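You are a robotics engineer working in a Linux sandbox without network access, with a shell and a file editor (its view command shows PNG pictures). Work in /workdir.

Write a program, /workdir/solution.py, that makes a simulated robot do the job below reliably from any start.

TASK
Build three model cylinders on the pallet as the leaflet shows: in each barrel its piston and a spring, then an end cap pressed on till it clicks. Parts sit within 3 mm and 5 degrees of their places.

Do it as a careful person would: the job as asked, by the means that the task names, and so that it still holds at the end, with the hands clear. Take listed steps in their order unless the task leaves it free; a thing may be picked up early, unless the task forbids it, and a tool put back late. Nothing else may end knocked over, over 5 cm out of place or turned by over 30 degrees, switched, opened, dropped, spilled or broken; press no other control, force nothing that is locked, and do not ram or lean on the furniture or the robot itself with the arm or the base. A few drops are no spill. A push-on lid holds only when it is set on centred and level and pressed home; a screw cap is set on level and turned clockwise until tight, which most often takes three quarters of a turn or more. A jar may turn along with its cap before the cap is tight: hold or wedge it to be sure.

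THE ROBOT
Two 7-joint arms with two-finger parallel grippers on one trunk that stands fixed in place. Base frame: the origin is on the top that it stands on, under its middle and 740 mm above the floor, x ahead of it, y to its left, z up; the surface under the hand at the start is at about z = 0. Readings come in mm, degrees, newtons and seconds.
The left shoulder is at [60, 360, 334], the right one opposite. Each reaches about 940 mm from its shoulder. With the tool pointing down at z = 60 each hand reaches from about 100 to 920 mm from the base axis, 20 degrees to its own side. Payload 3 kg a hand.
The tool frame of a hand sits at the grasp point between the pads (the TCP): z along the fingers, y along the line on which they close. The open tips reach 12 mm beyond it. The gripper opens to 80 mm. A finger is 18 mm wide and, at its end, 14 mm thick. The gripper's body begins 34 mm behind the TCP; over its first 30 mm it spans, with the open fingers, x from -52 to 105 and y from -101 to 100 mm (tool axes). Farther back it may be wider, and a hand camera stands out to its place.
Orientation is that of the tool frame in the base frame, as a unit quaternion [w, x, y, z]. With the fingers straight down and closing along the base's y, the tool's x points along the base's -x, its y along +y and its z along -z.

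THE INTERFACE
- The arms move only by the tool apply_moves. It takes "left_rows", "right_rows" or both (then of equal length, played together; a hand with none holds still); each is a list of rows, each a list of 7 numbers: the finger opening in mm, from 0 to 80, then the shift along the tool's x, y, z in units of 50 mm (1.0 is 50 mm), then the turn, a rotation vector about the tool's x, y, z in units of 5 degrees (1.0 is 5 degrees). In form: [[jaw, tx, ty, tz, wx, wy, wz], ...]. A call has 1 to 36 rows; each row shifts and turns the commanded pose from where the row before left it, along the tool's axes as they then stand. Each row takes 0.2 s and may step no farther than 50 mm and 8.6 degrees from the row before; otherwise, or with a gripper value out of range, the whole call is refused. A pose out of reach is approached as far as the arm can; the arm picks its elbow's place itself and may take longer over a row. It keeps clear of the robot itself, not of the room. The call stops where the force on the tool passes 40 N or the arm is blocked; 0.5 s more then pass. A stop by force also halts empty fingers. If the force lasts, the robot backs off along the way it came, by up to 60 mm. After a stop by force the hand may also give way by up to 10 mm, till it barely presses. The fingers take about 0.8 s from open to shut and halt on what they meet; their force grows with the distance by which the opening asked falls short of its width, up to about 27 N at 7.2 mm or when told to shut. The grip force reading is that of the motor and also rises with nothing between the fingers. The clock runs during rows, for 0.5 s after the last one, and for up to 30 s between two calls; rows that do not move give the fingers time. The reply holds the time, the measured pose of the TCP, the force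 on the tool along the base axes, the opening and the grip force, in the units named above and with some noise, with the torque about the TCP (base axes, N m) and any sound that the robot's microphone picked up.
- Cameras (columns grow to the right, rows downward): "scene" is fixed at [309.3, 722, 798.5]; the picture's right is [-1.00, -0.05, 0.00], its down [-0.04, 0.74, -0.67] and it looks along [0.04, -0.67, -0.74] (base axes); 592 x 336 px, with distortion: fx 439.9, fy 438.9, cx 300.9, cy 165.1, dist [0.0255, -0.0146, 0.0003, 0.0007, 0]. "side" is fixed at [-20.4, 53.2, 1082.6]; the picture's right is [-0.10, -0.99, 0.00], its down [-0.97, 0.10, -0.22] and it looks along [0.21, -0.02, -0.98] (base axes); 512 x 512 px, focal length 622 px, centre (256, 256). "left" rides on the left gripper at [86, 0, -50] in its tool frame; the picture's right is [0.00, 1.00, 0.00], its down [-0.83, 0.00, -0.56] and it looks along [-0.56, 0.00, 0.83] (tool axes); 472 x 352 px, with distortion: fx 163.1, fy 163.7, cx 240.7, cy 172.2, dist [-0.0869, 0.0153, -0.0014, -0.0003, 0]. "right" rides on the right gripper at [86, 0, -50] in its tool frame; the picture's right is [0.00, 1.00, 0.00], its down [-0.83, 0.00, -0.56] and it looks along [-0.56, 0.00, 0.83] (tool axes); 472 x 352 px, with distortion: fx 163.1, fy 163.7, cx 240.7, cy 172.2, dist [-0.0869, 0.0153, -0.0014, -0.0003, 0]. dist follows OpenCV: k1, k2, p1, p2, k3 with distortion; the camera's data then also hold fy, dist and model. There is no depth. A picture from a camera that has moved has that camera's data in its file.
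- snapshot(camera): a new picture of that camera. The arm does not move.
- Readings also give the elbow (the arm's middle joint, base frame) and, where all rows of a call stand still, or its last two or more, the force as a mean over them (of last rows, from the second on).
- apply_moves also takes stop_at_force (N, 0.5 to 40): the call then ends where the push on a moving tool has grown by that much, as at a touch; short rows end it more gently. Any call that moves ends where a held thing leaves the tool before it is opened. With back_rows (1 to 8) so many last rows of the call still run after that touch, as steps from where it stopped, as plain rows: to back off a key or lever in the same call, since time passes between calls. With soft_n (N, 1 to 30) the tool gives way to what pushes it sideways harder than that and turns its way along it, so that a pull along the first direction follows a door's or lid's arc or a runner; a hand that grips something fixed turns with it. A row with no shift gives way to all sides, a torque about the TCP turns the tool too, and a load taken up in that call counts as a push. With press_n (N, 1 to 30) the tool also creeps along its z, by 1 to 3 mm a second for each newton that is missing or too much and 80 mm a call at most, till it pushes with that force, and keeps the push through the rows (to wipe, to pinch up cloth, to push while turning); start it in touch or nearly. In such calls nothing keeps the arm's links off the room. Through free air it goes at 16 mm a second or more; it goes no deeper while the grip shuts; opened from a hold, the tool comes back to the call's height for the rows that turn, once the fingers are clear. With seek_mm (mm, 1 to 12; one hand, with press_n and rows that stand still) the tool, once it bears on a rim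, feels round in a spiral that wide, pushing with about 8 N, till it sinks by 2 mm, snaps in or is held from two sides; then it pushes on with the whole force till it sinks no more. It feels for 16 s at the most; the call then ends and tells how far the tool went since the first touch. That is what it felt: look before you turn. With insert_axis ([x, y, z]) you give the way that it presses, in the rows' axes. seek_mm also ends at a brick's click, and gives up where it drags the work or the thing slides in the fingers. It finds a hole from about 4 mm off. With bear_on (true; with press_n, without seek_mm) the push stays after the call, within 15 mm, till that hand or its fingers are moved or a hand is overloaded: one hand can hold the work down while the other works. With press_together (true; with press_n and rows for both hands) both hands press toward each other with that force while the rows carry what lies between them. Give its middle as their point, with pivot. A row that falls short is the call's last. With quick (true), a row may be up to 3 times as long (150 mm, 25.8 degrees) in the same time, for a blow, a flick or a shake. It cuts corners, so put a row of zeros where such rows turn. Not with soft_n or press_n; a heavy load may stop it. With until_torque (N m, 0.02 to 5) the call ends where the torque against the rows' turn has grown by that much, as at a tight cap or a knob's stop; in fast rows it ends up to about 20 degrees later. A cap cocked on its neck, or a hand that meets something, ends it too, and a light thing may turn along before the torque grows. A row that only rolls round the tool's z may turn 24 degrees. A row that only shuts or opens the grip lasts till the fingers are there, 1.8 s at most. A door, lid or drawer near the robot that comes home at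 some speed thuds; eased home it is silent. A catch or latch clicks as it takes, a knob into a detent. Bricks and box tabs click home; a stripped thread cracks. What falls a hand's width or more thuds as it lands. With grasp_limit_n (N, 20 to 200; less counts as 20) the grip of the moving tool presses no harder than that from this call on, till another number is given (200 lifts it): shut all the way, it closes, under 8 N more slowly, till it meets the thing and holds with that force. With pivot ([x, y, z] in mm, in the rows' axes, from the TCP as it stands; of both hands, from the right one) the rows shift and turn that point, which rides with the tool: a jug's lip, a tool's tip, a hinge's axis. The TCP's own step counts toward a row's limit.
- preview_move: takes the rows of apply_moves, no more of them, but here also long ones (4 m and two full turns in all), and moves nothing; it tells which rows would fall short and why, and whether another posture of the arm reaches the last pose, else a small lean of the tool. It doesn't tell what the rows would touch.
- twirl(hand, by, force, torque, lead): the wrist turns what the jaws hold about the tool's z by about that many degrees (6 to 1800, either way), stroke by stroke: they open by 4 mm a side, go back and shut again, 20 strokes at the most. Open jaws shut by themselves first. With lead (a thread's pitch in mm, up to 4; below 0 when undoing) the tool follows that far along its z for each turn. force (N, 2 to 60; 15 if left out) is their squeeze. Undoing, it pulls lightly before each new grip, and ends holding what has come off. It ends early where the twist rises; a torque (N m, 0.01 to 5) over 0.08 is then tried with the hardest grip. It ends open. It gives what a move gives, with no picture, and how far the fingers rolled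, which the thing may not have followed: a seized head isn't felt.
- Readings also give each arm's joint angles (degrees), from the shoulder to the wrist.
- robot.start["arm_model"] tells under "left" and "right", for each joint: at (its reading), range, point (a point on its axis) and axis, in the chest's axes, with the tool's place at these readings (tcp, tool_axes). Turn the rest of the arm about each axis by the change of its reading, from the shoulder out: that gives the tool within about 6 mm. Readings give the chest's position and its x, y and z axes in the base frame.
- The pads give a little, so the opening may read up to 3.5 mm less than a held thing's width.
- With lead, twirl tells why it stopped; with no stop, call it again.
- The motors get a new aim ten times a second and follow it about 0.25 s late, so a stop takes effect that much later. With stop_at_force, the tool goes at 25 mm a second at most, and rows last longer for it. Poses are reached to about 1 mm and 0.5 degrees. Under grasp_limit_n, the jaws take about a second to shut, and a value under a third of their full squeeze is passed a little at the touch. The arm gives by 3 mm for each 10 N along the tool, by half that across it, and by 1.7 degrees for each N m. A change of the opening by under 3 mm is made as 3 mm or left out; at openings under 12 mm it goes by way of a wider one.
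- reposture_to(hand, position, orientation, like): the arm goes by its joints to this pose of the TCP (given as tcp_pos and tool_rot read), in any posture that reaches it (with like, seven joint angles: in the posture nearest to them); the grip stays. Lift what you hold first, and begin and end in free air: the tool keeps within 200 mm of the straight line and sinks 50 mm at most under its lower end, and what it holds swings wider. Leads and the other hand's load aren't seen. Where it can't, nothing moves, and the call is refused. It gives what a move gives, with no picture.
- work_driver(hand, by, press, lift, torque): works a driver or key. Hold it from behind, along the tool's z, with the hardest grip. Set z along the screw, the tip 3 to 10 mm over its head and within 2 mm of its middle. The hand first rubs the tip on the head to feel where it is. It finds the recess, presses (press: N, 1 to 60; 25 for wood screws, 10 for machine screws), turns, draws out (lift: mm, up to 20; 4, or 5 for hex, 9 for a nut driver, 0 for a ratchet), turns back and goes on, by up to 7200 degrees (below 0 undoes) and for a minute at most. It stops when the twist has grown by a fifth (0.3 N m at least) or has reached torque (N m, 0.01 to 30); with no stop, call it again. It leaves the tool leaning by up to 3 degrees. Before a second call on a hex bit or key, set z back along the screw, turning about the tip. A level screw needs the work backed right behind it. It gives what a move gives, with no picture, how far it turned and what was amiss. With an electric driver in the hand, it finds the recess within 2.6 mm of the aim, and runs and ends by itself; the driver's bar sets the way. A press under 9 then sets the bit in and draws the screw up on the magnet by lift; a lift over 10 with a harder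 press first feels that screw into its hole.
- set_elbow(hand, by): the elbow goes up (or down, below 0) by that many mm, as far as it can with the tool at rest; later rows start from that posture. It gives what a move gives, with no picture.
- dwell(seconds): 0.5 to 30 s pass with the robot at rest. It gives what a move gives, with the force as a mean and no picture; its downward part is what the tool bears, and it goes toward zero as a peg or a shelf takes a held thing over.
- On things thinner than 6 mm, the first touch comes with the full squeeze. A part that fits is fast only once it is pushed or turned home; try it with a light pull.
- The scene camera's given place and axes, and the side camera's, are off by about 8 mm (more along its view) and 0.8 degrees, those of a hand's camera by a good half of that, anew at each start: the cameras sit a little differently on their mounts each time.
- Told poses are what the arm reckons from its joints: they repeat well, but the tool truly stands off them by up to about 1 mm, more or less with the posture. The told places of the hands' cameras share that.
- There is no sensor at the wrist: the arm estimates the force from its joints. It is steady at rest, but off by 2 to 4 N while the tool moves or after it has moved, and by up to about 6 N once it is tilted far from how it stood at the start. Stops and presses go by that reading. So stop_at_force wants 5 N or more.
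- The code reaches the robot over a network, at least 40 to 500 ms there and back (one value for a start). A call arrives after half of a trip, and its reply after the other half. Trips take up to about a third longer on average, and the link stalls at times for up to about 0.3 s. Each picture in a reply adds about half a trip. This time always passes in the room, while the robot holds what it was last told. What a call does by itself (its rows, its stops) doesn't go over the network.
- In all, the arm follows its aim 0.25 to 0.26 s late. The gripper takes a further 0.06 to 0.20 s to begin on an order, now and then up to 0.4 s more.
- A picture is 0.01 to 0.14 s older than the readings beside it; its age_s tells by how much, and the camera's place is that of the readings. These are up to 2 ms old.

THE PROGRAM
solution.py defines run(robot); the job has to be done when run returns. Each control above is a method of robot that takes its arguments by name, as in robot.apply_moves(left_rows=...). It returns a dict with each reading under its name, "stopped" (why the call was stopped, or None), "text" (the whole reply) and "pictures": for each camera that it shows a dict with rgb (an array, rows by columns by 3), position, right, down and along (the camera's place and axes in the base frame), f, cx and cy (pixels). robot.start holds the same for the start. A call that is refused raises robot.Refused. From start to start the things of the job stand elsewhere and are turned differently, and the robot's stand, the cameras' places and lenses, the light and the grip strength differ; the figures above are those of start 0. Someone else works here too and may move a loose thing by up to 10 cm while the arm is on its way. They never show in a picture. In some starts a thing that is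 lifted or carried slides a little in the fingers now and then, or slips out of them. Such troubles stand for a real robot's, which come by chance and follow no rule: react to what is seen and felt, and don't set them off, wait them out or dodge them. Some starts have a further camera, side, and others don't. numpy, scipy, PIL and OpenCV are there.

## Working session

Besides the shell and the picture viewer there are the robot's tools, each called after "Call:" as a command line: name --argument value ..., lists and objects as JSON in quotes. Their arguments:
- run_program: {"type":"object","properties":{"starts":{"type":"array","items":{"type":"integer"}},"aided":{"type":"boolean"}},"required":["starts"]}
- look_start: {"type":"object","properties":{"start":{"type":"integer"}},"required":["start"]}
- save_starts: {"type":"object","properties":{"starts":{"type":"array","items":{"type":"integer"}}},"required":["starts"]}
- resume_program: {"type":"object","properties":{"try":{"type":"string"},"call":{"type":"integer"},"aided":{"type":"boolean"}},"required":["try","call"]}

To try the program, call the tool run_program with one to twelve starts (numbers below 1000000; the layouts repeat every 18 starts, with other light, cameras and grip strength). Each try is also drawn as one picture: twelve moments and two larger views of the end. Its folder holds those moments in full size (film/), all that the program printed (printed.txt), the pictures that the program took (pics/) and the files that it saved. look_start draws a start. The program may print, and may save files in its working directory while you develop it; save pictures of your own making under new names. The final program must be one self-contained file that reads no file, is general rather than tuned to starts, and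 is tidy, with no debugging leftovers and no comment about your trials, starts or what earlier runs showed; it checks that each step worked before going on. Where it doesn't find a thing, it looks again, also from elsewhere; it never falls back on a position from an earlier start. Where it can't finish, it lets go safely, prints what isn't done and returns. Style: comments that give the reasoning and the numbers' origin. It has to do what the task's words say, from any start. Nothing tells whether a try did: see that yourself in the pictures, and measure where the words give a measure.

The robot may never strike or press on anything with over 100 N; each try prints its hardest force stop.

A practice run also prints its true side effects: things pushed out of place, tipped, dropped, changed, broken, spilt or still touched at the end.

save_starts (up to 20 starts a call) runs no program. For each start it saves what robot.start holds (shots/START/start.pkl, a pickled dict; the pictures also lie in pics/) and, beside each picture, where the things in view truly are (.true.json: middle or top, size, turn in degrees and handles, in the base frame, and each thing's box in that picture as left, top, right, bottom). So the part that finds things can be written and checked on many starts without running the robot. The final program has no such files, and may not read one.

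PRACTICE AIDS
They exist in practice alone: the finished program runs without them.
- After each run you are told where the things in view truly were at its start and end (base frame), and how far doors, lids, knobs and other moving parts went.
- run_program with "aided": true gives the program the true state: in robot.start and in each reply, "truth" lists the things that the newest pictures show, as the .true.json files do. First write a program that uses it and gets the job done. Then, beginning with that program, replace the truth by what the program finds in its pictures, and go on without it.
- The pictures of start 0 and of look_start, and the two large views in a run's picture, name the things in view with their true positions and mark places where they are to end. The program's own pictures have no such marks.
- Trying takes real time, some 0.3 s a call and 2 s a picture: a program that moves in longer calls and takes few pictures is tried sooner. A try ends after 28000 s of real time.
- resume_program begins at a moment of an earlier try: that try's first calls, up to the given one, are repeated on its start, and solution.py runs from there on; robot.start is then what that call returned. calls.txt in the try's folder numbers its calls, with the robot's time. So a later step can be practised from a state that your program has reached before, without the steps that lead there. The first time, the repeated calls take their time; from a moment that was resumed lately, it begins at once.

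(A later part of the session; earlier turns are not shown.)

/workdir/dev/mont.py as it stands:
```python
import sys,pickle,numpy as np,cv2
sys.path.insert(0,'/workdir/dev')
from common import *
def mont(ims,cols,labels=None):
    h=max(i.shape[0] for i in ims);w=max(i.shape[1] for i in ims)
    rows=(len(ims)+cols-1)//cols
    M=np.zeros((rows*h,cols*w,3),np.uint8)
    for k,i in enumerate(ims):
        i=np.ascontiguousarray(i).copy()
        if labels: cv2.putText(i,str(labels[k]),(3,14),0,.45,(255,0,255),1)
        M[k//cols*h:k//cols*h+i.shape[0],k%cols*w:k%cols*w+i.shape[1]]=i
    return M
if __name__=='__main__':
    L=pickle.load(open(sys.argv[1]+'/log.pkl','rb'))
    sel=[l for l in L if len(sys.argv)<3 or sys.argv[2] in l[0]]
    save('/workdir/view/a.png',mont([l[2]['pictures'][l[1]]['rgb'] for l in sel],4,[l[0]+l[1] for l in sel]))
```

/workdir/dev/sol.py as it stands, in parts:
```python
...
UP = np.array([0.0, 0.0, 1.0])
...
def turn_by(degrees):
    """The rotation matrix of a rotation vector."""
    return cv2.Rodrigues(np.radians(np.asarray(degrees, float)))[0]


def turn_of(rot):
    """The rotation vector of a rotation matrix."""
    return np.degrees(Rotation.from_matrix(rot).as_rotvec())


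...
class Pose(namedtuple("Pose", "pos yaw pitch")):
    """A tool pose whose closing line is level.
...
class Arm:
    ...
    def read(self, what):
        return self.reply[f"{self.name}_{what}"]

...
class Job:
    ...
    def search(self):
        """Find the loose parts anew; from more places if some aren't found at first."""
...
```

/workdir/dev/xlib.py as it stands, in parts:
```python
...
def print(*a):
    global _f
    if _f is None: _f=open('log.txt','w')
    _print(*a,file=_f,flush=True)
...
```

```bash
cd /workdir && dev/L 024_start52 176 222 200; dev/L 024_start52 676 718 200
```

```text
[178]  r 13 [322.0 -11.2 150.1] F [2.3 -1.6 -0.6] w 34.6 q [36 0 16 149 -1 29 10] t 277.9  
[179]   held black barrel [-0.  -0.1  0. ] [-0. -0. -1.] err [-0.   0.2 -0.4] tilt 0
[181]  r 4 [259.4 -70.0 90.7] F [0.9 -0.4 1.0] w 34.6 q [37 0 18 164 0 14 10] t 280.4  
[182]   held black barrel [-0.  -0.2 -0. ] [-0. -0. -1.] err [ 0.4 -0.7  0.1] tilt 0
[183]  r 3 [259.3 -70.6 86.6] F [1.4 -0.4 0.9] w 34.6 q [36 1 18 164 -1 13 11] t 282.3  
[184]  r 4 [258.4 -70.9 86.5] F [0.3 -0.2 1.3] w 34.6 q [36 1 18 164 -1 13 11] t 284.0  
[185]  r 4 [259.3 -69.6 87.6] F [0.6 -0.9 1.1] w 34.6 q [36 1 18 164 -1 13 11] t 285.6  
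[186]  r 3 [259.3 -70.6 86.8] F [1.1 -0.6 0.1] w 34.6 q [36 1 18 164 -1 13 11] t 287.1  
[187]  r 7 [259.5 -70.5 79.7] F [1.7 -0.5 1.9] w 34.6 q [36 3 17 164 -3 12 13] t 288.9 STOP 5: touch
[187] EVENT missed black barrel [259.4 -71.1  52.1]
[188]  r 2 [258.8 -70.7 90.8] F [1.4 -0.8 -0.8] w 34.6 q [36 0 18 164 0 14 11] t 290.1  
[189]   held black barrel [-0. -0. -0.] [-0. -0. -1.] err [-0.2 -0.4  0.2] tilt 0
[190]  r 3 [260.0 -68.9 87.2] F [1.5 -0.4 1.2] w 34.6 q [36 1 18 164 -1 13 11] t 292.0  
[191]  r 3 [260.0 -69.0 86.9] F [1.1 -0.1 1.7] w 34.6 q [36 2 18 164 -1 13 11] t 293.5  
[192]  r 3 [259.9 -69.8 86.9] F [1.6 -0.2 0.7] w 34.6 q [36 2 18 164 -1 13 11] t 295.0  
[193]  r 3 [260.8 -69.1 86.8] F [0.1 -0.3 0.9] w 34.6 q [36 2 18 164 -1 13 12] t 296.5  
[194]  r 7 [260.9 -68.6 80.7] F [1.8 -0.6 2.9] w 34.6 q [36 3 17 163 -3 12 13] t 298.3 STOP 5: touch
[194] EVENT missed black barrel [260.8 -69.2  53.1]
[195]  r 2 [260.7 -69.0 90.8] F [1.0 0.1 -1.1] w 34.6 q [36 1 18 164 0 14 11] t 299.5  
[196]   held black barrel [-0.  -0.1 -0. ] [-0. -0. -1.] err [-0.2 -0.7  0.2] tilt 0
[197]  r 3 [258.0 -71.4 86.8] F [1.3 0.1 0.9] w 34.6 q [36 1 18 164 -1 13 11] t 301.5  
[198]  r 7 [258.4 -70.7 80.2] F [0.7 -0.5 0.6] w 34.6 q [36 3 18 164 -3 12 13] t 303.6 STOP 6: touch
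[198] EVENT missed black barrel [258.4 -71.4  52.6]
[199]  r 2 [258.0 -71.6 90.7] F [1.1 0.2 -0.6] w 34.6 q [36 0 19 164 0 14 10] t 304.9  
[200]   held black barrel [-0.   0.8  0. ] [-0. -0. -1.] err [0.6 0.2 0.1] tilt 3
[201]  r 3 [258.3 -69.2 87.0] F [0.4 -0.2 1.2] w 34.6 q [36 1 19 164 -1 13 12] t 306.8  
[202]  r 3 [258.4 -70.2 86.8] F [1.2 0.0 1.4] w 34.6 q [35 1 19 164 -1 13 12] t 308.3  
[203]  r 4 [258.2 -70.1 86.6] F [2.0 0.3 0.5] w 34.6 q [35 1 19 164 -1 13 12] t 309.9  
[204]  r 4 [258.9 -69.3 87.2] F [1.0 0.3 2.0] w 34.6 q [35 1 19 164 -1 13 12] t 311.6  
[205]  r 7 [259.7 -69.9 79.8] F [1.6 0.5 0.6] w 34.6 q [35 3 18 164 -4 12 13] t 313.7 STOP 6: touch
[205] EVENT missed black barrel [259.2 -70.   52.2]
[206]  r 2 [258.7 -69.7 90.7] F [1.1 -0.2 -1.0] w 34.6 q [35 1 19 164 0 14 11] t 314.9  
[207]   held black barrel [-0.  -0.1 -0. ] [-0. -0. -1.] err [0.3 0.1 0.1] tilt 3
[208]  r 3 [260.7 -71.9 87.4] F [1.4 0.9 0.6] w 34.6 q [35 1 19 164 -1 13 11] t 316.8  
[209]  r 7 [261.3 -71.3 75.2] F [1.4 -0.1 2.0] w 34.6 q [35 4 17 164 -5 11 14] t 319.3 STOP 7: touch
[209]   lowered black barrel [260.8 -71.5  47.6]
[210]  r 1 [261.2 -71.4 75.1] F [1.3 -0.3 1.8] w 45.6 q [35 4 17 164 -6 11 14] t 320.4  
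[211]  r 4 [260.2 -71.3 135.6] F [0.8 -0.4 -0.9] w 45.6 q [37 -9 20 165 7 24 6] t 322.0  
[213]  r 3 [320.0 -11.3 115.0] F [0.5 -0.8 -0.1] w 45.6 q [33 6 18 149 -4 24 11] t 324.5  
[214] STEP seated black barrel 1.19 err [-0.9  1.   0. ] tilt 0
[216]  r 16 [440.7 -359.6 369.4] F [0.1 0.6 1.6] w 45.6 q [5 -31 -5 144 -3 67 2] t 330.6  
[217]  r 9 [290.8 -410.0 721.0] F [1.0 0.0 -0.3] w 45.6 q [0 -56 -2 113 -7 94 7] t 333.3  
[218]  l 9 [440.4 361.1 369.8] F [1.3 -1.6 0.4] w 79.9 q [7 -31 -6 143 -3 67 3] t 336.1  
[219] STEP pick silver barrel [ 274.4 -329.6   16. ]  left -50 0
[221]  l 30 [328.6 -396.0 75.7] F [1.0 0.7 -1.0] w 50.0 q [64 74 14 36 -15 70 24] t 343.9  
[222]   sight silver barrel [ 274.6 -331.7   -0. ] moved [ 0.2 -2.1 -0. ] err [-0.4 -0.7 -0. ] tilt 0
[676]   sight cap [146.  195.2   0.3] moved [-0.  0.  0.] err [-1.   0.2  0.3] tilt 0
[677]  r 1 [146.3 194.3 14.7] F [1.3 -0.2 2.6] w 34.8 q [77 35 3 122 -4 22 104] t 896.8  
[678]  r 3 [146.1 194.0 84.9] F [1.0 -0.1 -0.1] w 34.8 q [77 25 3 124 -3 30 103] t 898.3  
[681]  r 16 [393.2 -29.9 150.0] F [0.7 -0.5 -0.3] w 34.8 q [45 5 0 143 0 31 15] t 903.1  
[682]   held cap [-0.  -0.7 -0. ] [ 0.  0. -1.] err [-0.3 -0.1  0.6] tilt 0
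[682]   sight silver barrel [317.8 -71.9  47. ] moved [-0.5  0.7  0. ] err [-0.2  1.1  0. ] tilt 0
[684]  r 4 [318.7 -70.9 118.4] F [0.4 0.4 2.1] w 34.8 q [46 0 1 158 0 22 18] t 906.2  
[685]   held cap [-0.  -0.1  0. ] [ 0.  0. -1.] err [-0.8 -0.3 -0. ] tilt 0
[686]  r 3 [318.3 -71.6 116.2] F [-0.1 -0.2 1.8] w 34.8 q [46 0 1 158 0 22 18] t 908.2  
[687]  r 13 [318.7 -71.0 105.9] F [0.5 -0.3 4.5] w 34.8 q [46 2 1 158 0 20 18] t 910.7 STOP 9: touch
[687] EVENT missed cap [318.2 -71.4  91.5]
[688]  r 2 [318.1 -72.2 118.8] F [0.7 0.2 -1.5] w 34.8 q [46 0 1 158 0 22 18] t 912.0  
[689]   held cap [-0.  -0.1  0. ] [ 0.  0. -1.] err [-0.3 -0.6  0.4] tilt 0
[690]  r 3 [319.1 -70.5 115.8] F [0.1 -1.1 0.9] w 34.8 q [46 0 1 158 0 22 18] t 913.9  
[691]  r 3 [319.8 -70.3 115.1] F [0.7 -0.6 1.1] w 34.8 q [46 0 1 158 0 22 18] t 915.4  
[692]  r 4 [319.7 -70.5 115.5] F [-0.4 0.2 1.7] w 34.8 q [46 0 1 158 0 22 18] t 917.0  
[693]  r 12 [320.5 -70.1 107.3] F [-0.4 -0.3 3.6] w 34.8 q [46 2 1 157 0 20 18] t 919.4 STOP 7: touch
[693] EVENT missed cap [320.1 -70.6  92.9]
[694]  r 2 [319.3 -71.2 118.9] F [1.0 0.3 -1.2] w 34.8 q [46 0 2 158 0 22 18] t 920.5  
[695]   held cap [-0.  -0.2  0. ] [ 0.  0. -1.] err [-0.  -0.8  0.5] tilt 0
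[696]  r 3 [317.3 -71.2 115.0] F [1.3 0.6 1.3] w 34.8 q [46 0 2 158 0 21 18] t 922.5  
[697]  r 4 [316.6 -72.0 115.5] F [1.2 -0.3 1.7] w 34.8 q [46 0 2 158 0 21 18] t 924.1  
[698]  r 12 [316.8 -72.0 92.7] F [1.4 0.0 3.5] w 34.8 q [45 4 2 158 0 17 19] t 927.4  
[698]   lowered cap [316.5 -72.6  78.3]
[699]  r 1 [316.5 -72.6 91.3] F [1.0 -0.5 1.9] w 45.6 q [45 4 2 158 0 17 19] t 928.6  ['heard: snap']
[700]  r 4 [316.6 -72.7 152.1] F [-0.3 -0.7 -0.2] w 45.6 q [45 -7 2 158 0 28 18] t 930.2  
[702]  r 3 [393.2 -29.6 114.2] F [0.6 0.5 0.0] w 45.6 q [43 10 1 143 0 26 15] t 931.9  
[703] STEP seated cap 1.15 err [ 0.8  0.1 -1.5] tilt 0
[706]  r 4 [317.2 -71.2 97.1] F [2.2 -0.3 2.0] w 45.6 q [44 3 3 158 -1 17 20] t 934.6  
[707]  r 3 [318.6 -71.9 96.7] F [0.5 -0.3 2.5] w 45.6 q [44 3 3 158 -1 17 19] t 936.1  
[708]  r 4 [317.2 -71.9 96.7] F [0.5 0.2 1.2] w 45.6 q [44 3 3 158 -1 17 20] t 937.8  
[709]  r 4 [318.4 -71.7 97.3] F [0.6 0.0 1.9] w 45.6 q [44 3 3 158 -1 17 20] t 939.4  
[710]  r 3 [317.4 -71.9 97.2] F [1.1 0.3 1.1] w 45.6 q [44 3 3 158 -1 17 20] t 940.9  
[711]  r 1 [317.5 -71.9 97.3] F [1.3 0.2 1.2] w 34.6 q [44 3 3 158 -1 17 20] t 942.7  
[712]  r 6 [317.6 -72.0 95.8] F [0.1 -0.9 23.7] w 34.6 q [44 3 3 158 -1 16 20] t 944.7  
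[713]  r 5 [318.0 -71.9 96.0] F [0.7 -1.1 3.6] w 34.3 q [44 3 3 158 -1 17 20] t 946.5  
[714]  r 1 [317.7 -71.7 95.2] F [1.3 -0.6 0.9] w 46.4 q [44 4 3 158 -1 17 20] t 947.6  
[715]  r 4 [317.6 -72.6 155.7] F [0.4 -0.8 -0.7] w 46.4 q [44 -7 4 158 0 28 18] t 949.2  
[715] STEP clicked
[717]  r 16 [440.6 -359.6 370.5] F [0.7 1.4 0.5] w 46.4 q [20 -33 -18 143 -10 68 9] t 953.6  
[718]  r 8 [290.2 -410.3 720.2] F [0.3 -0.1 0.4] w 46.4 q [12 -57 -5 113 -14 95 15] t 956.0  
[718] STEP real 1381.5 cpu 97.38
```

```bash
cd /workdir && cat src/93_exp.py; cat dev/build.py; tail -5 runs/024_start52/calls.txt | cut -c1-200; grep -h "snap" runs/02[1-4]*/log.txt | awk '{print $4}' | sort | uniq -c; for d in runs/02[1-4]*; do echo -n "$(basename $d):$(grep -c "heard: snap" $d/log.txt)/$(grep -c 'STEP clicked' $d/log.txt) "; done
```

```text
def run(robot):
    job = Job(robot); a = job.arms[1]; np.set_printoptions(suppress=True, precision=0)
    def show(tag):
        f = a.posture(a.pose)
        print(tag, a.pos, np.array(a.read('joint angles')), 'elbow', np.array(a.read('elbow')), 'nominal', f[1][3], 't', a.reply['time'], a.reply['stopped'])
    a.follow([a.pose.at_height(370), job.pilot.ready_pose(a)]); show('ready')
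    a.follow([Pose(np.array([440, -400, 150.]), 0, 0)]); show('low')
    for by in (-60, -150, 40, 300):
        try: a.reply = robot.set_elbow(hand='right', by=by); show(by)
        except robot.Refused as e: print(e)
    print(a.reply['text'][:300])
    a.reply = robot.set_elbow(hand='right', by=-200); show(-200)
    a.follow([job.pilot.ready_pose(a)]); show('ready')
    a.reply = robot.set_elbow(hand='right', by=200); show(200)
    a.reply = robot.set_elbow(hand='right', by=-150); show(-150)
    a.reposture(job.pilot.ready_pose(a)); show('repost')
    a.reposture(job.pilot.ready_pose(a)); show('repost')
    # does the command stay at an unreachable pose?
    a.slide([np.array([700., 0, 100])], 48); show('far')
    a.slide([np.array([-50., 0, 0])], 48); show('back 50')
import sys,glob
parts=sorted(f for f in glob.glob('/workdir/src/*.py') if not f.split('/')[-1].startswith('9'))
src=''.join(open(f).read() for f in parts)
open('/workdir/dev/sol.py','w').write(src)
for extra in sys.argv[1:]:
    if extra!='-': src+='\n'+open(f'/workdir/src/{extra}.py').read()
if sys.argv[1:]: open('/workdir/solution.py','w').write(src.rstrip()+'\n')
714 947.6 s apply_moves
715 949.2 s apply_moves
716 949.6 s preview_move
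717 953.6 s apply_moves
718 956.0 s apply_moves
     27 1
     46 6
      1 in
021_start26:3/3 021_start27:3/3 021_start28:3/3 021_start30:3/3 021_start34:3/3 021_start35:2/2 021_start36:3/3 022_start37:2/2 022_start38:3/3 022_start39:3/3 022_start40:3/3 022_start41:3/3 022_start42:3/3 022_start53:0/0 023_start43:4/3 023_start44:2/2 023_start45:3/3 023_start46:3/3 023_start47:2/2 023_start53:2/2 024_start48:3/3 024_start49:3/3 024_start50:3/3 024_start51:3/3 024_start52:3/3 024_start54:3/3 024_start55:3/3 
```

```bash
cd /workdir && for d in runs/024* runs/023_start43; do echo == $d; grep -B2 -A1 "heard: snap" $d/log.txt | grep -v look | sed 's/q \[[^]]*\]//' | cut -c1-150; done
```

```text
== runs/024_start48
[426]    apply r 14 [263.0, 33.8, 93.6] F [1.2, -1.9, 5.5] w 35.5  t 548.9  
[426]   lowered cap [262.9  34.   77.6]
[427]    apply r 1 [263.0, 33.5, 92.6] F [1.2, -1.6, 3.0] w 46.5  t 550.0  ['heard: snap']
[428]    apply r 3 [256.5, 28.1, 152.5] F [0.3, -1.8, 0.6] w 46.5  t 551.5  
--
[483]    apply r 12 [262.9, -72.1, 95.3] F [0.5, -1.4, 5.1] w 34.9  t 603.9  
[483]   lowered cap [262.4 -71.7  78.1]
[484]    apply r 1 [261.6, -71.8, 94.1] F [1.4, -0.5, 1.9] w 45.9  t 605.1  ['heard: snap']
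[485]    apply r 4 [277.7, -76.2, 151.5] F [-0.8, -2.1, -1.3] w 45.9  t 606.6  
--
[533]    apply l 3 [318.5, -74.5, 97.1] F [-0.8, 2.4, -0.5] w 45.9  t 680.2  
[534]    apply l 1 [318.5, -74.5, 97.1] F [-0.5, 2.6, -0.6] w 34.6  t 682.1  
[535]    apply l 6 [318.8, -74.6, 95.4] F [-1.0, 2.8, 18.5] w 34.6  t 684.0  ['heard: snap']
[536]    apply l 5 [318.9, -74.9, 95.5] F [-0.6, 1.0, 1.6] w 34.6  t 685.8  
== runs/024_start49
[533]    apply r 4 [261.8, 33.1, 98.2] F [-0.6, 2.1, 0.4] w 46.0  t 826.8  
[534]    apply r 1 [261.8, 33.0, 98.0] F [-2.0, 1.3, 0.8] w 34.5  t 828.2  
[535]    apply r 6 [261.3, 33.3, 95.0] F [-2.6, 0.0, 21.3] w 34.5  t 830.3  ['heard: snap']
[536]    apply r 4 [261.3, 33.5, 95.2] F [-1.3, -0.2, 4.1] w 34.5  t 832.0  
--
[560]    apply r 12 [262.3, -72.6, 92.5] F [-1.3, 2.0, 1.3] w 35.5  t 865.7 stopped in row 12 (right hand): the force on the tool changed by as much a
[560]   lowered cap [262.3 -73.1  77.8]
[561]    apply r 1 [262.2, -72.6, 92.5] F [-1.2, 1.8, -0.6] w 46.5  t 867.0  ['heard: snap']
[562]    apply r 4 [261.5, -73.2, 152.6] F [-1.4, 1.9, -0.5] w 46.5  t 868.7  
--
[755]    apply r 4 [319.4, -73.4, 97.0] F [-2.9, 0.9, 1.8] w 46.0  t 1130.9  
[756]    apply r 1 [319.4, -73.5, 97.0] F [-2.9, 0.8, 1.9] w 34.5  t 1132.4  
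[757]    apply r 6 [319.7, -73.4, 95.5] F [-4.2, 0.2, 22.3] w 34.5  t 1134.4  ['heard: snap']
[758]    apply r 5 [319.9, -73.4, 95.7] F [-2.3, 1.3, 1.7] w 34.5  t 1136.3  
== runs/024_start50
[790]    apply r 12 [258.7, 182.3, 92.3] F [2.0, -1.3, 3.0] w 34.5  t 1038.2  
[790]   lowered cap [258.9 181.9  77.4]
[791]    apply r 1 [258.5, 182.1, 91.8] F [1.8, -1.2, 0.5] w 45.5  t 1039.3  ['heard: snap']
[792]    apply r 4 [258.9, 181.7, 151.8] F [-0.1, 1.1, -0.7] w 45.5  t 1040.8  
--
[835]    apply r 4 [258.4, 77.2, 97.5] F [1.4, 1.3, 0.0] w 46.5  t 1088.1  
[836]    apply r 1 [258.3, 77.0, 96.8] F [1.6, 1.2, -0.1] w 35.2  t 1089.7  
[837]    apply r 6 [258.6, 77.6, 95.0] F [0.1, 1.0, 18.7] w 35.2  t 1091.6  ['heard: snap']
[838]    apply r 5 [258.7, 78.2, 95.5] F [1.7, -1.3, 0.6] w 35.2  t 1093.3  
--
[871]    apply r 4 [317.4, 75.7, 97.8] F [1.1, 1.2, -0.3] w 45.5  t 1134.8  
[872]    apply r 1 [317.5, 76.1, 97.2] F [1.6, 1.6, 0.5] w 34.3  t 1135.9  
[873]    apply r 6 [317.3, 76.0, 95.9] F [2.0, 1.0, 19.3] w 34.5  t 1137.8  ['heard: snap']
[874]    apply r 5 [317.1, 76.3, 96.1] F [2.4, 1.7, 0.5] w 34.3  t 1139.5  
== runs/024_start51
[557]    apply r 4 [261.5, 34.2, 97.8] F [-0.1, 0.5, 1.9] w 46.5  t 680.6  
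[558]    apply r 1 [261.5, 34.1, 97.8] F [-0.1, 0.6, 2.1] w 35.0  t 682.4  
[559]    apply r 6 [261.5, 34.0, 95.4] F [2.4, 0.0, 21.1] w 35.0  t 684.3  ['heard: snap']
[560]    apply r 4 [261.6, 34.4, 95.7] F [1.3, 1.1, 4.5] w 35.0  t 685.8  
--
[587]    apply l 12 [260.9, -73.7, 92.7] F [-2.2, 0.8, 4.0] w 35.5  t 726.8  
[587]   lowered cap [261.6 -74.   77.9]
[588]    apply l 1 [260.9, -72.7, 91.6] F [-0.3, 1.3, -0.4] w 46.5  t 727.9  ['heard: snap']
[589]    apply l 3 [261.3, -72.8, 151.9] F [-1.4, 0.6, -0.2] w 46.5  t 729.1  
--
[719]    apply r 13 [319.4, -71.0, 92.5] F [1.4, 0.9, 4.7] w 35.0  t 894.9  
[719]   lowered cap [319.2 -71.9  77.4]
[720]    apply r 1 [319.2, -70.6, 91.5] F [0.9, 1.3, 2.2] w 46.0  t 896.0  ['heard: snap']
[721]    apply r 3 [319.2, -70.7, 151.5] F [2.2, 0.2, -2.1] w 46.0  t 897.2  
== runs/024_start52
[428]    apply r 12 [258.6, 34.6, 93.0] F [0.9, -1.0, 3.3] w 35.6  t 611.5  
[428]   lowered cap [258.9  34.7  78. ]
[429]    apply r 1 [258.4, 34.7, 92.2] F [0.2, -0.1, 2.1] w 45.6  t 612.8  ['heard: snap']
[430]    apply r 4 [257.8, 34.9, 152.2] F [0.6, -0.5, 0.1] w 45.6  t 614.5  
--
[502]    apply l 12 [261.8, -73.1, 92.5] F [-0.5, -1.0, 0.3] w 35.4  t 687.7  
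[502]   lowered cap [261.  -73.   77.8]
[503]    apply l 1 [261.9, -72.9, 91.5] F [-0.3, -1.0, -1.7] w 46.4  t 689.0  ['heard: snap']
[504]    apply l 4 [260.9, -72.3, 151.7] F [-0.5, -0.6, -1.2] w 46.4  t 690.5  
--
[698]    apply r 12 [316.8, -72.0, 92.7] F [1.4, 0.0, 3.5] w 34.8  t 927.4  
[698]   lowered cap [316.5 -72.6  78.3]
[699]    apply r 1 [316.5, -72.6, 91.3] F [1.0, -0.5, 1.9] w 45.6  t 928.6  ['heard: snap']
[700]    apply r 4 [316.6, -72.7, 152.1] F [-0.3, -0.7, -0.2] w 45.6  t 930.2  
== runs/024_start54
[403]    apply r 4 [261.1, 83.5, 97.2] F [0.6, 2.0, -0.2] w 46.2  t 533.6  
[404]    apply r 1 [261.1, 83.4, 97.1] F [0.7, 2.0, -0.3] w 34.8  t 535.4  
[405]    apply r 6 [261.2, 83.6, 95.7] F [-0.1, -0.5, 19.4] w 35.0  t 537.3  ['heard: snap']
[406]    apply r 5 [261.0, 83.9, 96.0] F [0.5, 1.6, 0.3] w 35.0  t 539.0  
--
[445]    apply l 4 [262.6, -23.3, 97.4] F [0.2, 0.5, 1.2] w 46.4  t 589.0  
[446]    apply l 1 [262.5, -23.3, 97.3] F [0.2, 0.5, 1.5] w 35.2  t 590.8  
[447]    apply l 6 [262.5, -23.5, 95.9] F [-0.6, -0.3, 22.7] w 35.2  t 592.7  ['heard: snap']
[448]    apply l 5 [262.8, -23.8, 96.3] F [-0.5, 0.0, 2.9] w 35.2  t 594.4  
--
[486]    apply r 3 [319.6, -24.1, 97.3] F [1.3, 1.6, 0.5] w 46.4  t 645.6  
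[487]    apply r 1 [319.6, -24.1, 97.3] F [1.3, 1.6, 0.6] w 35.0  t 647.2  
[488]    apply r 6 [319.6, -24.1, 95.3] F [0.5, 0.1, 21.6] w 35.2  t 649.2  ['heard: snap']
[489]    apply r 5 [319.7, -24.1, 95.5] F [0.1, 3.2, 2.8] w 35.2  t 650.9  
== runs/024_start55
[560]    apply r 4 [210.3, 133.0, 96.9] F [-0.8, -1.4, 0.2] w 46.4  t 943.5  
[561]    apply r 1 [210.3, 133.0, 96.9] F [-0.9, -1.0, 0.1] w 34.2  t 945.4  
[562]    apply r 6 [210.3, 132.7, 95.8] F [2.0, -3.5, 18.8] w 34.2  t 947.6  ['heard: snap']
[563]    apply r 5 [210.1, 132.6, 96.1] F [0.1, -1.4, 0.9] w 34.2  t 949.6  
--
[603]    apply r 3 [210.3, 25.7, 96.8] F [-1.7, -1.3, 0.4] w 46.1  t 1024.9  
[604]    apply r 1 [210.2, 25.8, 96.8] F [-1.8, -1.3, 0.3] w 34.6  t 1027.0  
[605]    apply r 6 [210.3, 26.4, 93.9] F [-1.4, -4.2, 24.2] w 34.6  t 1029.3  ['heard: snap']
[606]    apply r 4 [210.4, 26.5, 94.3] F [-0.3, -3.1, 1.4] w 34.6  t 1031.0  
--
[691]    apply r 4 [268.3, 26.3, 97.4] F [-0.4, -1.4, -0.7] w 45.8  t 1183.6  
[692]    apply r 1 [268.3, 26.2, 97.3] F [-0.4, -1.4, -0.8] w 34.6  t 1185.2  
[693]    apply r 6 [268.6, 26.4, 95.4] F [-0.2, -3.2, 22.1] w 34.6  t 1187.4  ['heard: snap']
[694]    apply r 5 [268.6, 26.9, 95.5] F [0.0, -1.2, 2.1] w 34.6  t 1189.4  
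== runs/023_start43
[706]    apply l 3 [262.5, 84.3, 96.9] F [-2.2, -1.4, -0.1] w 45.8  t 1059.5  
[707]    apply l 1 [262.4, 84.2, 96.8] F [-2.4, -1.5, 0.0] w 34.5  t 1060.8  
[708]    apply l 6 [263.3, 82.9, 95.0] F [-2.0, 0.4, 5.7] w 34.5  t 1062.7 stopped in row 5 (left hand): the force on the tool passed its limit at 40 
[708] EVENT stopped in row 5 (left hand): the force on the tool passed its limit at 40 N (the readings ['heard: snap']
[709]    apply l 1 [263.3, 82.9, 95.0] F [-1.8, 0.4, 5.4] w 34.5  t 1063.7  
--
[739]    apply r 13 [260.6, -22.6, 91.9] F [0.6, 0.4, 1.1] w 35.1  t 1113.4 stopped in row 13 (right hand): the force on the tool changed by as much a
[739]   lowered cap [261.1 -23.1  76.9]
[740]    apply r 1 [260.6, -22.6, 91.9] F [0.6, 0.6, 0.4] w 46.1  t 1114.5  ['heard: snap']
[741]    apply r 3 [261.1, -22.4, 151.8] F [-1.5, 0.6, -0.4] w 46.1  t 1115.9  
--
[1179]    apply r 4 [319.7, -22.8, 96.9] F [-0.2, 0.4, -1.6] w 45.5  t 1743.4  
[1180]    apply r 1 [319.8, -23.2, 97.0] F [-1.1, 0.8, -2.2] w 34.2  t 1745.2  
[1181]    apply r 6 [319.7, -22.8, 95.5] F [-3.8, -0.3, 20.6] w 34.2  t 1747.2  ['heard: snap']
[1182]    apply r 5 [319.7, -22.4, 95.7] F [-0.7, 0.8, 1.3] w 34.2  t 1749.0  
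```

```bash
cd /workdir && python3 - <<'E'
import glob,re
rows=[]
for f in sorted(glob.glob('runs/02[0-4]*/log.txt')):
    L=open(f).read().split('\n')
    for i,l in enumerate(L):
        if 'lowered cap' in l:
            prev=[x for x in L[i-3:i] if 'apply' in x][-1]
            nxt=[x for x in L[i+1:i+4] if 'apply' in x][0]
            seat=[x for x in L[i+1:i+14] if 'seated cap' in x]
            z=float(re.findall(r'[-\d.]+',l.split('cap')[1])[2]); F=re.search(r'F \[(.*?)\]',prev).group(1).split(', ')[2]
            rows.append(('snap' in nxt,z,float(F),'stopped' in prev, seat and seat[0].split('err')[-1]))
for r in sorted(rows): print(r)
E
cat > src/93_exp.py <<'E'
def run(robot):
    np.set_printoptions(suppress=True, precision=1)
    class A: pass
    def tr(tag):
        r = robot.snapshot(camera='scene')
        print(tag, [(t['name'][:3] + t['name'][-3:], t['centre']) for t in r['truth'] if 'cap' in t['name'] or 'barrel' in t['name']])
    st = robot.start
    rep = [st]
    def pos(): return np.array(rep[0]['right_tcp_pos'], float)
    def rot(): return Rotation.from_quat(np.roll(rep[0]['right_tool_rot'], -1)).as_matrix()
    def go(goal, jaw, step=30, **o):
        p, R = pos(), rot(); G = Pose(None, 0, 0).rot
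        w = turn_of(R.T @ G); n = int(max(np.linalg.norm(goal - p) / step, np.linalg.norm(w) / 8)) + 1
        rows = []
        for i in range(n):
            rows.append([jaw, *(R.T @ (goal - p) / n / 50), *(w / n / 5)]); R = R @ turn_by(w / n)
        rep[0] = robot.apply_moves(right_rows=[[float(v) for v in r] for r in rows], **o)
        print('  ', rep[0]['right_tcp_pos'], rep[0]['right_force'], rep[0]['right_grip_width'], rep[0]['stopped'], [l for l in rep[0]['text'].split('\n') if l.startswith('heard')])
    tr('begin')
    go(np.array([440., -360, 370]), 46); go(np.array([317., -100, 200]), 46)
    c = np.array([317., -72, 97])
    go(c + 40 * UP, 46); go(c, 46, 10); go(c, 0); go(c, 0)
    go(c + 4 * UP, 0, 2); tr('lift 4')
    go(c + 20 * UP, 0, 4); tr('lift 20')
    rep[0] = robot.apply_moves(right_rows=[[0, 0, 0, -0.4, 0, 0, 0], [0, 0, 0, 0.4, 0, 0, 0]] * 3); tr('shaken')
E
python3 dev/build.py 93_exp
```

```text
(False, 77.3, 2.2, False, ' [-1.2  0.2 -1.5] tilt 0')
(False, 77.3, 4.2, False, ' [-0.1  0.1 -1.5] tilt 0')
(False, 77.4, 0.3, True, ' [-0.1 -0.3 -1.5] tilt 0')
(False, 77.6, 0.5, True, ' [ 0.6 -1.6 -1.5] tilt 0')
(False, 77.6, 0.8, False, ' [-0.8 -0.1 -1.5] tilt 0')
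(False, 77.6, 1.4, False, ' [-1.   0.  -1.5] tilt 0')
(False, 77.6, 2.1, True, ' [ 0.4 -1.7 -1.5] tilt 0')
(False, 77.6, 2.4, True, ' [-0.8 -0.9 -1.5] tilt 0')
(False, 77.6, 2.8, True, ' [-0.4  1.2 -1.5] tilt 0')
(False, 77.6, 3.7, False, ' [-0.3 -0.8 -1.5] tilt 0')
(False, 77.6, 5.6, False, ' [-0.3  0.9 -1.5] tilt 0')
(False, 77.7, -1.7, False, ' [ 0.5 -0.3 -1.5] tilt 0')
(False, 77.7, 3.0, False, ' [ 0.1  0.  -1.5] tilt 0')
(False, 77.7, 4.6, False, ' [ 0.1 -0.8 -1.5] tilt 0')
(False, 77.7, 4.8, False, ' [-0.8 -0.4 -1.5] tilt 0')
(False, 77.8, 0.0, False, ' [ 0.   0.8 -1.5] tilt 0')
(False, 77.8, 0.7, True, ' [-0.8  0.6 -1.5] tilt 0')
(False, 77.8, 1.0, True, ' [-0.6 -0.5 -1.5] tilt 0')
(False, 77.8, 4.3, False, ' [ 1.  -0.  -1.5] tilt 0')
(False, 77.9, -0.4, False, ' [ 1.2 -0.1 -1.5] tilt 0')
(False, 77.9, 0.3, True, ' [-0.1 -0.8 -1.5] tilt 0')
(False, 77.9, 1.4, False, ' [-0.5 -0.2 -1.5] tilt 0')
(False, 77.9, 1.5, True, ' [-0.8  0.  -1.5] tilt 0')
(False, 77.9, 1.8, True, ' [ 1.2 -0.4 -1.5] tilt 0')
(False, 77.9, 2.0, True, ' [-1.6  0.5 -1.5] tilt 0')
(False, 77.9, 2.3, False, ' [ 0.4 -0.7 -1.5] tilt 0')
(False, 77.9, 2.5, True, ' [ 0.2  0.5 -1.5] tilt 0')
(False, 77.9, 2.7, True, ' [-0.1 -0.5 -1.5] tilt 0')
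(False, 77.9, 2.8, False, ' [-0.2 -1.  -1.5] tilt 0')
(False, 77.9, 3.1, True, ' [-0.5 -0.4 -1.5] tilt 0')
(False, 77.9, 4.1, False, ' [ 0.3 -0.1 -1.5] tilt 0')
(False, 78.0, -0.4, False, ' [-0.8 -2.2 -1.5] tilt 0')
(False, 78.0, 0.5, False, ' [-0.4  0.1 -1.5] tilt 0')
(False, 78.0, 1.7, True, ' [ 0.1 -0.6 -1.5] tilt 0')
(False, 78.0, 1.9, False, ' [ 0.3  0.1 -1.5] tilt 0')
(False, 78.0, 2.3, False, ' [ 0.7 -0.2 -1.5] tilt 0')
(False, 78.0, 2.3, True, ' [ 1.9 -0.1 -1.5] tilt 0')
(False, 78.0, 3.5, False, ' [ 0.4 -1.  -1.5] tilt 0')
(False, 78.0, 4.0, False, ' [-0.3  0.1 -1.5] tilt 0')
(False, 78.1, 0.5, False, ' [ 0.1  0.3 -1.5] tilt 0')
(False, 78.1, 1.1, False, ' [-0.6 -0.  -1.5] tilt 0')
(False, 78.1, 1.7, False, ' [ 0.2  0.4 -1.5] tilt 0')
(False, 78.1, 2.4, True, ' [ 0.1 -0.4 -1.5] tilt 0')
(False, 78.1, 3.7, True, ' [-0.3  0.3 -1.5] tilt 0')
(False, 78.2, -1.4, False, ' [ 0.1 -0.2 -1.5] tilt 0')
(False, 78.2, -0.1, False, ' [-0.1 -1.3 -1.5] tilt 0')
(False, 78.2, 0.3, False, ' [-1.  -0.1 -1.5] tilt 0')
(False, 78.2, 3.0, False, ' [ 1.6  0.3 -1.5] tilt 0')
(False, 78.2, 3.3, False, ' [-0.5  1.1 -1.5] tilt 0')
(False, 78.3, 0.1, False, ' [-0.2  0.  -1.5] tilt 0')
(False, 78.4, -1.5, False, ' [ 0.3  0.8 -1.5] tilt 0')
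(False, 78.5, -0.6, False, ' [-0.5 -0.6 -1.5] tilt 0')
(False, 78.5, 0.8, False, ' [ 1.6 -0.  -1.5] tilt 0')
(False, 78.6, -0.9, False, ' [ 0.3  0.3 -1.5] tilt 0')
(False, 78.6, 1.9, False, ' [ 0.2  0.5 -1.5] tilt 0')
(False, 78.8, -1.3, True, ' [ 0.1 -1.3 -1.5] tilt 0')
(False, 79.3, 1.6, False, ' [-0.4 -0.1 -1.5] tilt 0')
(True, 76.9, 1.1, True, ' [ 0.1 -0.2 -1.5] tilt 0')
(True, 77.3, 2.5, False, ' [-0.2 -0.8 -1.5] tilt 0')
(True, 77.3, 5.6, False, ' [-0.4 -0.5 -1.5] tilt 0')
(True, 77.4, 3.0, False, ' [-1.4  0.  -1.5] tilt 0')
(True, 77.4, 4.7, False, ' [ 1.   0.6 -1.5] tilt 0')
(True, 77.4, 6.1, False, ' [ 0.4  0.4 -1.5] tilt 0')
(True, 77.5, 2.0, False, ' [ 0.4  0.8 -1.5] tilt 0')
(True, 77.5, 2.9, False, ' [ 0.1  0.3 -1.5] tilt 0')
(True, 77.5, 3.7, False, ' [ 1.3  0.2 -1.5] tilt 0')
(True, 77.5, 4.1, False, ' [ 0.2  1.5 -1.5] tilt 0')
(True, 77.6, 2.9, False, ' [ 1.  -1.  -1.5] tilt 0')
(True, 77.6, 3.2, False, ' [-0.2  0.3 -1.5] tilt 0')
(True, 77.6, 4.5, False, ' [ 0.   0.1 -1.5] tilt 0')
(True, 77.6, 5.5, False, ' [ 0.4  1.  -1.5] tilt 0')
(True, 77.7, 2.0, False, ' [-0.3 -0.4 -1.5] tilt 0')
(True, 77.7, 2.1, False, ' [-1.  -0.2 -1.5] tilt 0')
(True, 77.7, 3.0, False, ' [ 0.9 -0.9 -1.5] tilt 0')
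(True, 77.7, 3.8, False, ' [-0.7 -0.6 -1.5] tilt 0')
(True, 77.8, 0.3, False, ' [-0.5  0.  -1.5] tilt 0')
(True, 77.8, 0.8, False, ' [ 0.2 -0.2 -1.5] tilt 0')
(True, 77.8, 1.2, False, ' [ 1.5  0.8 -1.5] tilt 0')
(True, 77.8, 1.3, True, ' [-0.8 -0.4 -1.5] tilt 0')
(True, 77.8, 2.6, False, ' [-1.1  0.4 -1.5] tilt 0')
(True, 77.8, 3.2, False, ' [-0.4  0.1 -1.5] tilt 0')
(True, 77.8, 4.3, False, ' [ 0.1  0.1 -1.5] tilt 0')
(True, 77.8, 4.6, False, ' [-0.2 -0.3 -1.5] tilt 0')
(True, 77.8, 5.1, False, ' [ 0.9 -0.3 -1.5] tilt 0')
(True, 77.9, 1.2, False, ' [-0.1  0.2 -1.5] tilt 0')
(True, 77.9, 1.2, False, ' [-0.3  0.4 -1.5] tilt 0')
(True, 77.9, 1.9, False, ' [ 0.5  0.9 -1.5] tilt 0')
(True, 77.9, 3.1, False, ' [ 0.3  0.9 -1.5] tilt 0')
(True, 77.9, 4.0, False, ' [ 0.  -0.4 -1.5] tilt 0')
(True, 78.0, 1.2, False, ' [-0.8  1.  -1.5] tilt 0')
(True, 78.0, 1.3, False, ' [ 0.   1.1 -1.5] tilt 0')
(True, 78.0, 3.3, False, ' [-0.8 -0.3 -1.5] tilt 0')
(True, 78.1, 2.5, False, ' [ 0.4  1.5 -1.5] tilt 0')
(True, 78.1, 5.1, False, ' [-0.1  0.3 -1.5] tilt 0')
(True, 78.2, 1.7, False, ' [-0.7  0.1 -1.5] tilt 0')
(True, 78.3, 3.2, False, ' [-0.5 -0.8 -1.5] tilt 0')
(True, 78.3, 3.5, False, ' [ 0.8  0.1 -1.5] tilt 0')
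```

Call:
resume_program --try "024_start52" --call 718 --aided true

```text
start 52: the program ran to its end; ended at 975 s after 13 calls; force stops 0; side effects: cyl cap is still touched; picture: runs/025_start52/film.png
truly, at the start (base frame, mm): red cylinder barrel middle [348.0, 151.0, 16.0], turned 147.0 degrees; brass rod piston middle [181.0, 36.0, 22.0], turned -141.0 degrees; return spring middle [419.0, 210.0, 9.0], turned -53.0 degrees; black cylinder barrel middle [398.0, -152.0, 16.0], turned -47.0 degrees; nylon rod piston middle [415.0, -82.0, 22.0], turned 13.0 degrees; return spring middle [359.0, 211.0, 9.0], turned -36.0 degrees; silver cylinder barrel middle [275.0, -331.0, 16.0], turned -52.0 degrees; brass rod piston middle [201.0, -139.0, 22.0], turned -98.0 degrees; return spring middle [385.0, -381.0, 9.0], turned -44.0 degrees; cylinder end cap middle [150.0, 215.0, 6.0], turned 11.0 degrees; cylinder end cap middle [300.0, 329.0, 6.0], turned -70.0 degrees; cylinder end cap middle [330.0, -230.0, 6.0], turned 96.0 degrees; leaflet middle [553.0, -150.0, 133.0], turned -91.0 degrees; build pallet middle [290.0, -20.0, 30.0], turned -90.0 degrees
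truly, at the end (base frame, mm): red cylinder barrel middle [259.0, 34.0, 63.0], turned 152.0 degrees; brass rod piston middle [316.0, -72.0, 94.0], turned -155.0 degrees; return spring middle [259.0, 35.0, 68.0], turned -75.0 degrees; black cylinder barrel middle [261.0, -73.0, 63.0], turned 1.0 degrees; nylon rod piston middle [261.0, -73.0, 73.0], turned -23.0 degrees; return spring middle [261.0, -73.0, 68.0], turned -69.0 degrees; silver cylinder barrel middle [317.0, -72.0, 84.0], turned -46.0 degrees; brass rod piston middle [259.0, 34.0, 73.0], turned -55.0 degrees; return spring middle [315.0, -71.0, 88.0], turned -15.0 degrees; cylinder end cap middle [316.0, -72.0, 105.0], turned 46.0 degrees; cylinder end cap middle [259.0, 35.0, 84.0], turned -77.0 degrees; cylinder end cap middle [261.0, -73.0, 84.0], turned 115.0 degrees; build pallet middle [289.0, -19.0, 30.0], turned -90.0 degrees; leaflet middle [553.0, -150.0, 133.0], turned -91.0 degrees
begin [('redrel', [259.0, 34.0, 63.0]), ('blarel', [261.0, -73.0, 63.0]), ('silrel', [318.0, -72.0, 63.0]), ('cylcap', [317.0, -72.0, 84.0]), ('cylcap', [259.0, 35.0, 84.0]), ('cylcap', [261.0, -73.0, 84.0])]
   [439.9, -361.5, 368.3] [-0.1, -0.4, 1.5] 46.4 None []
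   [316.7, -98.7, 201.0] [0.8, -1.1, 0.8] 46.4 None []
   [317.5, -71.9, 137.8] [0.4, 0.0, 1.2] 46.4 None []
   [317.6, -72.3, 96.5] [1.4, -0.7, 1.7] 46.4 None []
   [317.1, -72.3, 96.8] [1.4, -0.6, 1.7] 34.3 None []
   [317.0, -71.5, 97.0] [2.2, -1.2, 1.0] 34.3 None []
   [316.8, -71.8, 100.4] [0.7, 0.0, -0.8] 34.3 None []
lift 4 [('redrel', [259.0, 34.0, 63.0]), ('blarel', [261.0, -73.0, 63.0]), ('silrel', [317.0, -72.0, 67.0]), ('cylcap', [317.0, -72.0, 88.0]), ('cylcap', [259.0, 35.0, 84.0]), ('cylcap', [261.0, -73.0, 84.0])]
   [316.6, -72.5, 117.9] [0.4, -0.4, -1.7] 34.3 None []
lift 20 [('redrel', [259.0, 34.0, 63.0]), ('blarel', [261.0, -73.0, 63.0]), ('silrel', [317.0, -73.0, 84.0]), ('cylcap', [317.0, -73.0, 105.0]), ('cylcap', [259.0, 35.0, 84.0]), ('cylcap', [261.0, -73.0, 84.0])]
shaken [('redrel', [259.0, 34.0, 63.0]), ('blarel', [261.0, -73.0, 63.0]), ('silrel', [317.0, -72.0, 84.0]), ('cylcap', [316.0, -72.0, 105.0]), ('cylcap', [259.0, 35.0, 84.0]), ('cylcap', [261.0, -73.0, 84.0])]
```

```bash
cd /workdir && cat dev/common.py dev/ds.py dev/t_cal3.py; for d in runs/02[1-4]*; do echo -n "$(basename $d | cut -c2-3,10-):$(grep -c "missed.*barrel" $d/log.txt)/$(grep -c 'missed.*piston' $d/log.txt)/$(grep -c 'missed.*spring' $d/log.txt)/$(grep -c 'missed.*cap' $d/log.txt) "; done
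```

```text
import json,pickle,numpy as np,cv2
def truth(s):
    out={}
    for c in ['scene','side','left','right']:
        try: d=json.load(open(f'/workdir/shots/{s}/pics/000_{c}.true.json'))
        except FileNotFoundError: continue
        for t in d['things']:
            k=(t['name'],tuple(t['centre']))
            out.setdefault(k,dict(t,cams=[]))['cams'].append(c)
    return list(out.values())
def start(s): return pickle.load(open(f'/workdir/shots/{s}/start.pkl','rb'))
def save(name,rgb): cv2.imwrite(name,np.ascontiguousarray(rgb[...,::-1]))
def up(im,k): return cv2.resize(im,None,fx=k,fy=k,interpolation=cv2.INTER_CUBIC)
def proj(cam,P):
    P=np.asarray(P,float)-np.asarray(cam['position'])
    x=P@np.asarray(cam['right']);y=P@np.asarray(cam['down']);z=P@np.asarray(cam['along'])
    x=x/z;y=y/z
    k1,k2,p1,p2,k3=cam.get('dist',[0]*5)
    r2=x*x+y*y;g=1+r2*(k1+r2*(k2+r2*k3))
    xd=x*g+2*p1*x*y+p2*(r2+2*x*x);yd=y*g+p1*(r2+2*y*y)+2*p2*x*y
    return np.stack([cam['f']*xd+cam['cx'],cam.get('fy',cam['f'])*yd+cam['cy']],-1)
import sys,pickle,numpy as np,cv2
sys.path.insert(0,'/workdir/dev')
from common import *
from mont import mont
def load(run):
    L=pickle.load(open(f'/workdir/runs/{run}/log.pkl','rb'))
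    for i,e in enumerate(L): e['i']=i
    return L
def rgb(e):
    r=e['pic']['rgb']
    return r if r.ndim==3 else cv2.imdecode(r,1)[...,::-1].copy()
def pic(e): return dict(e['pic'],rgb=rgb(e))
if __name__=='__main__':
    L=load(sys.argv[1]);sel=sys.argv[2]
    if sel[0].isdigit():
        idx=[]
        for s in sel.split(','):
            a=s.split('-');idx+=list(range(int(a[0]),int(a[-1])+1))
        S=[L[i] for i in idx]
    else: S=[e for e in L if sel in e['tag']]
    k=float(sys.argv[4]) if len(sys.argv)>4 else 1
    save('/workdir/view/a.png',mont([up(rgb(e),k) for e in S[:16]],int(sys.argv[3]) if len(sys.argv)>3 else 4,[f"{e['i']} {e['tag']} {e['arm'][0]}" for e in S]))
class FakeArm:
    def __init__(s,name): s.name=name;s.lens_fix=np.zeros(6);s.side=1 if name=='left' else -1
    def read(s,w): return s.width
def views(L,S,arms=None,sel=lambda e:True):
    arms=arms or {n:FakeArm(n) for n in('left','right')};out=[]
    for e in L:
        if not sel(e): continue
        a=arms[e['arm']];a.pos=e['pos'];a.rot=e['rot'];a.width=e['width']
        v=S.View(pic(e),a);v.e=e;v.truth=e['truth'];out.append(v)
    return out,arms
RUNS=[f'012_start{i}' for i in(1,2,3,4,5,6,7,8,9,10,11,13)]
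np.set_printoptions(suppress=True,precision=2,linewidth=200)
def thing(L,name): return [t for e in L for t in e['truth'] if name in t['name']][0]
def draw(v,strokes,k=3,box=None,col=(255,0,255),im=None):
    if im is None: im=up(np.clip(v.rgb,0,255).astype(np.uint8),k)
    for p in v.project(strokes[:,0]):
        c=tuple(((p+.5)*k-.5).round().astype(int).tolist());cv2.circle(im,c,1 if k>2 else 0,col if v.shows(p[None])[0] else (0,255,255),-1)
    return im
NAMES = {'red cylinder barrel': 'red barrel', 'black cylinder barrel': 'black barrel', 'silver cylinder barrel': 'silver barrel', 'brass rod piston': 'brass piston', 'nylon rod piston': 'nylon piston', 'return spring': 'spring', 'cylinder end cap': 'cap'}
def true_parts(S,truth):
    out=[]
    for t in truth:
        if t['name'] in NAMES:
            p=S.Part(NAMES[t['name']],np.zeros(3));p.foot=np.array(t['centre'],float);p.foot[2]=t['foot_top_z'][0];p.t=t
            if not any(np.linalg.norm(p.foot-q.foot)<3 and p.kind==q.kind for q in out): out.append(p)
    return out
def prepared(S,r,sel=lambda e:True):
    FIX=pickle.load(open('/workdir/dev/fix.pkl','rb'))
    L=load(r);arms={n:FakeArm(n) for n in('left','right')}
    for n,a in arms.items(): a.lens_fix=FIX[r][n][0];a.pallet=S.Frame(*FIX[r][n][1])
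    return L,arms
import sys,glob,time; sys.path.insert(0,'/workdir/dev')
from ds import *
import sol as S
for r in sorted(glob.glob('/workdir/runs/02*')):
    r=r.split('/')[-1]
    L=load(r)
    V,arms=views(L,S,sel=lambda e:e['tag']=='survey')
    pal=S.find_pallet(V)
    tp=thing(L,'pallet')['centre']
    C,arms=views(L,S,sel=lambda e:e['tag']=='calibrate')
    for n in ('left','right'):
        cs=[v for v in C if v.arm.name==n]
        for k in range(0,len(cs),7):
            t=time.time()
            f,p,s=S.fit_camera(cs[k:k+7],pal)
            print(r,n[0],len(cs[k:k+7]),f,(p.origin-tp)[:2],round(p.yaw,2),round(s,2),'pal0',(pal.origin-tp)[:2],round(time.time()-t,1))
2126:1/0/0/0 2127:0/0/0/0 2128:0/0/0/0 2130:0/0/0/2 2134:0/0/0/0 2135:0/0/0/0 2136:0/0/0/0 2237:0/0/0/0 2238:0/0/0/0 2239:0/0/0/0 2240:0/0/0/0 2241:0/0/0/0 2242:0/0/0/0 2253:0/0/0/0 2343:0/0/0/0 2344:0/0/0/0 2345:0/0/0/0 2346:0/0/0/0 2347:0/0/0/0 2353:0/0/0/0 2448:0/0/0/0 2449:0/0/0/0 2450:0/0/0/0 2451:0/0/0/0 2452:6/0/0/2 2454:0/0/0/0 2455:0/0/0/0 
```

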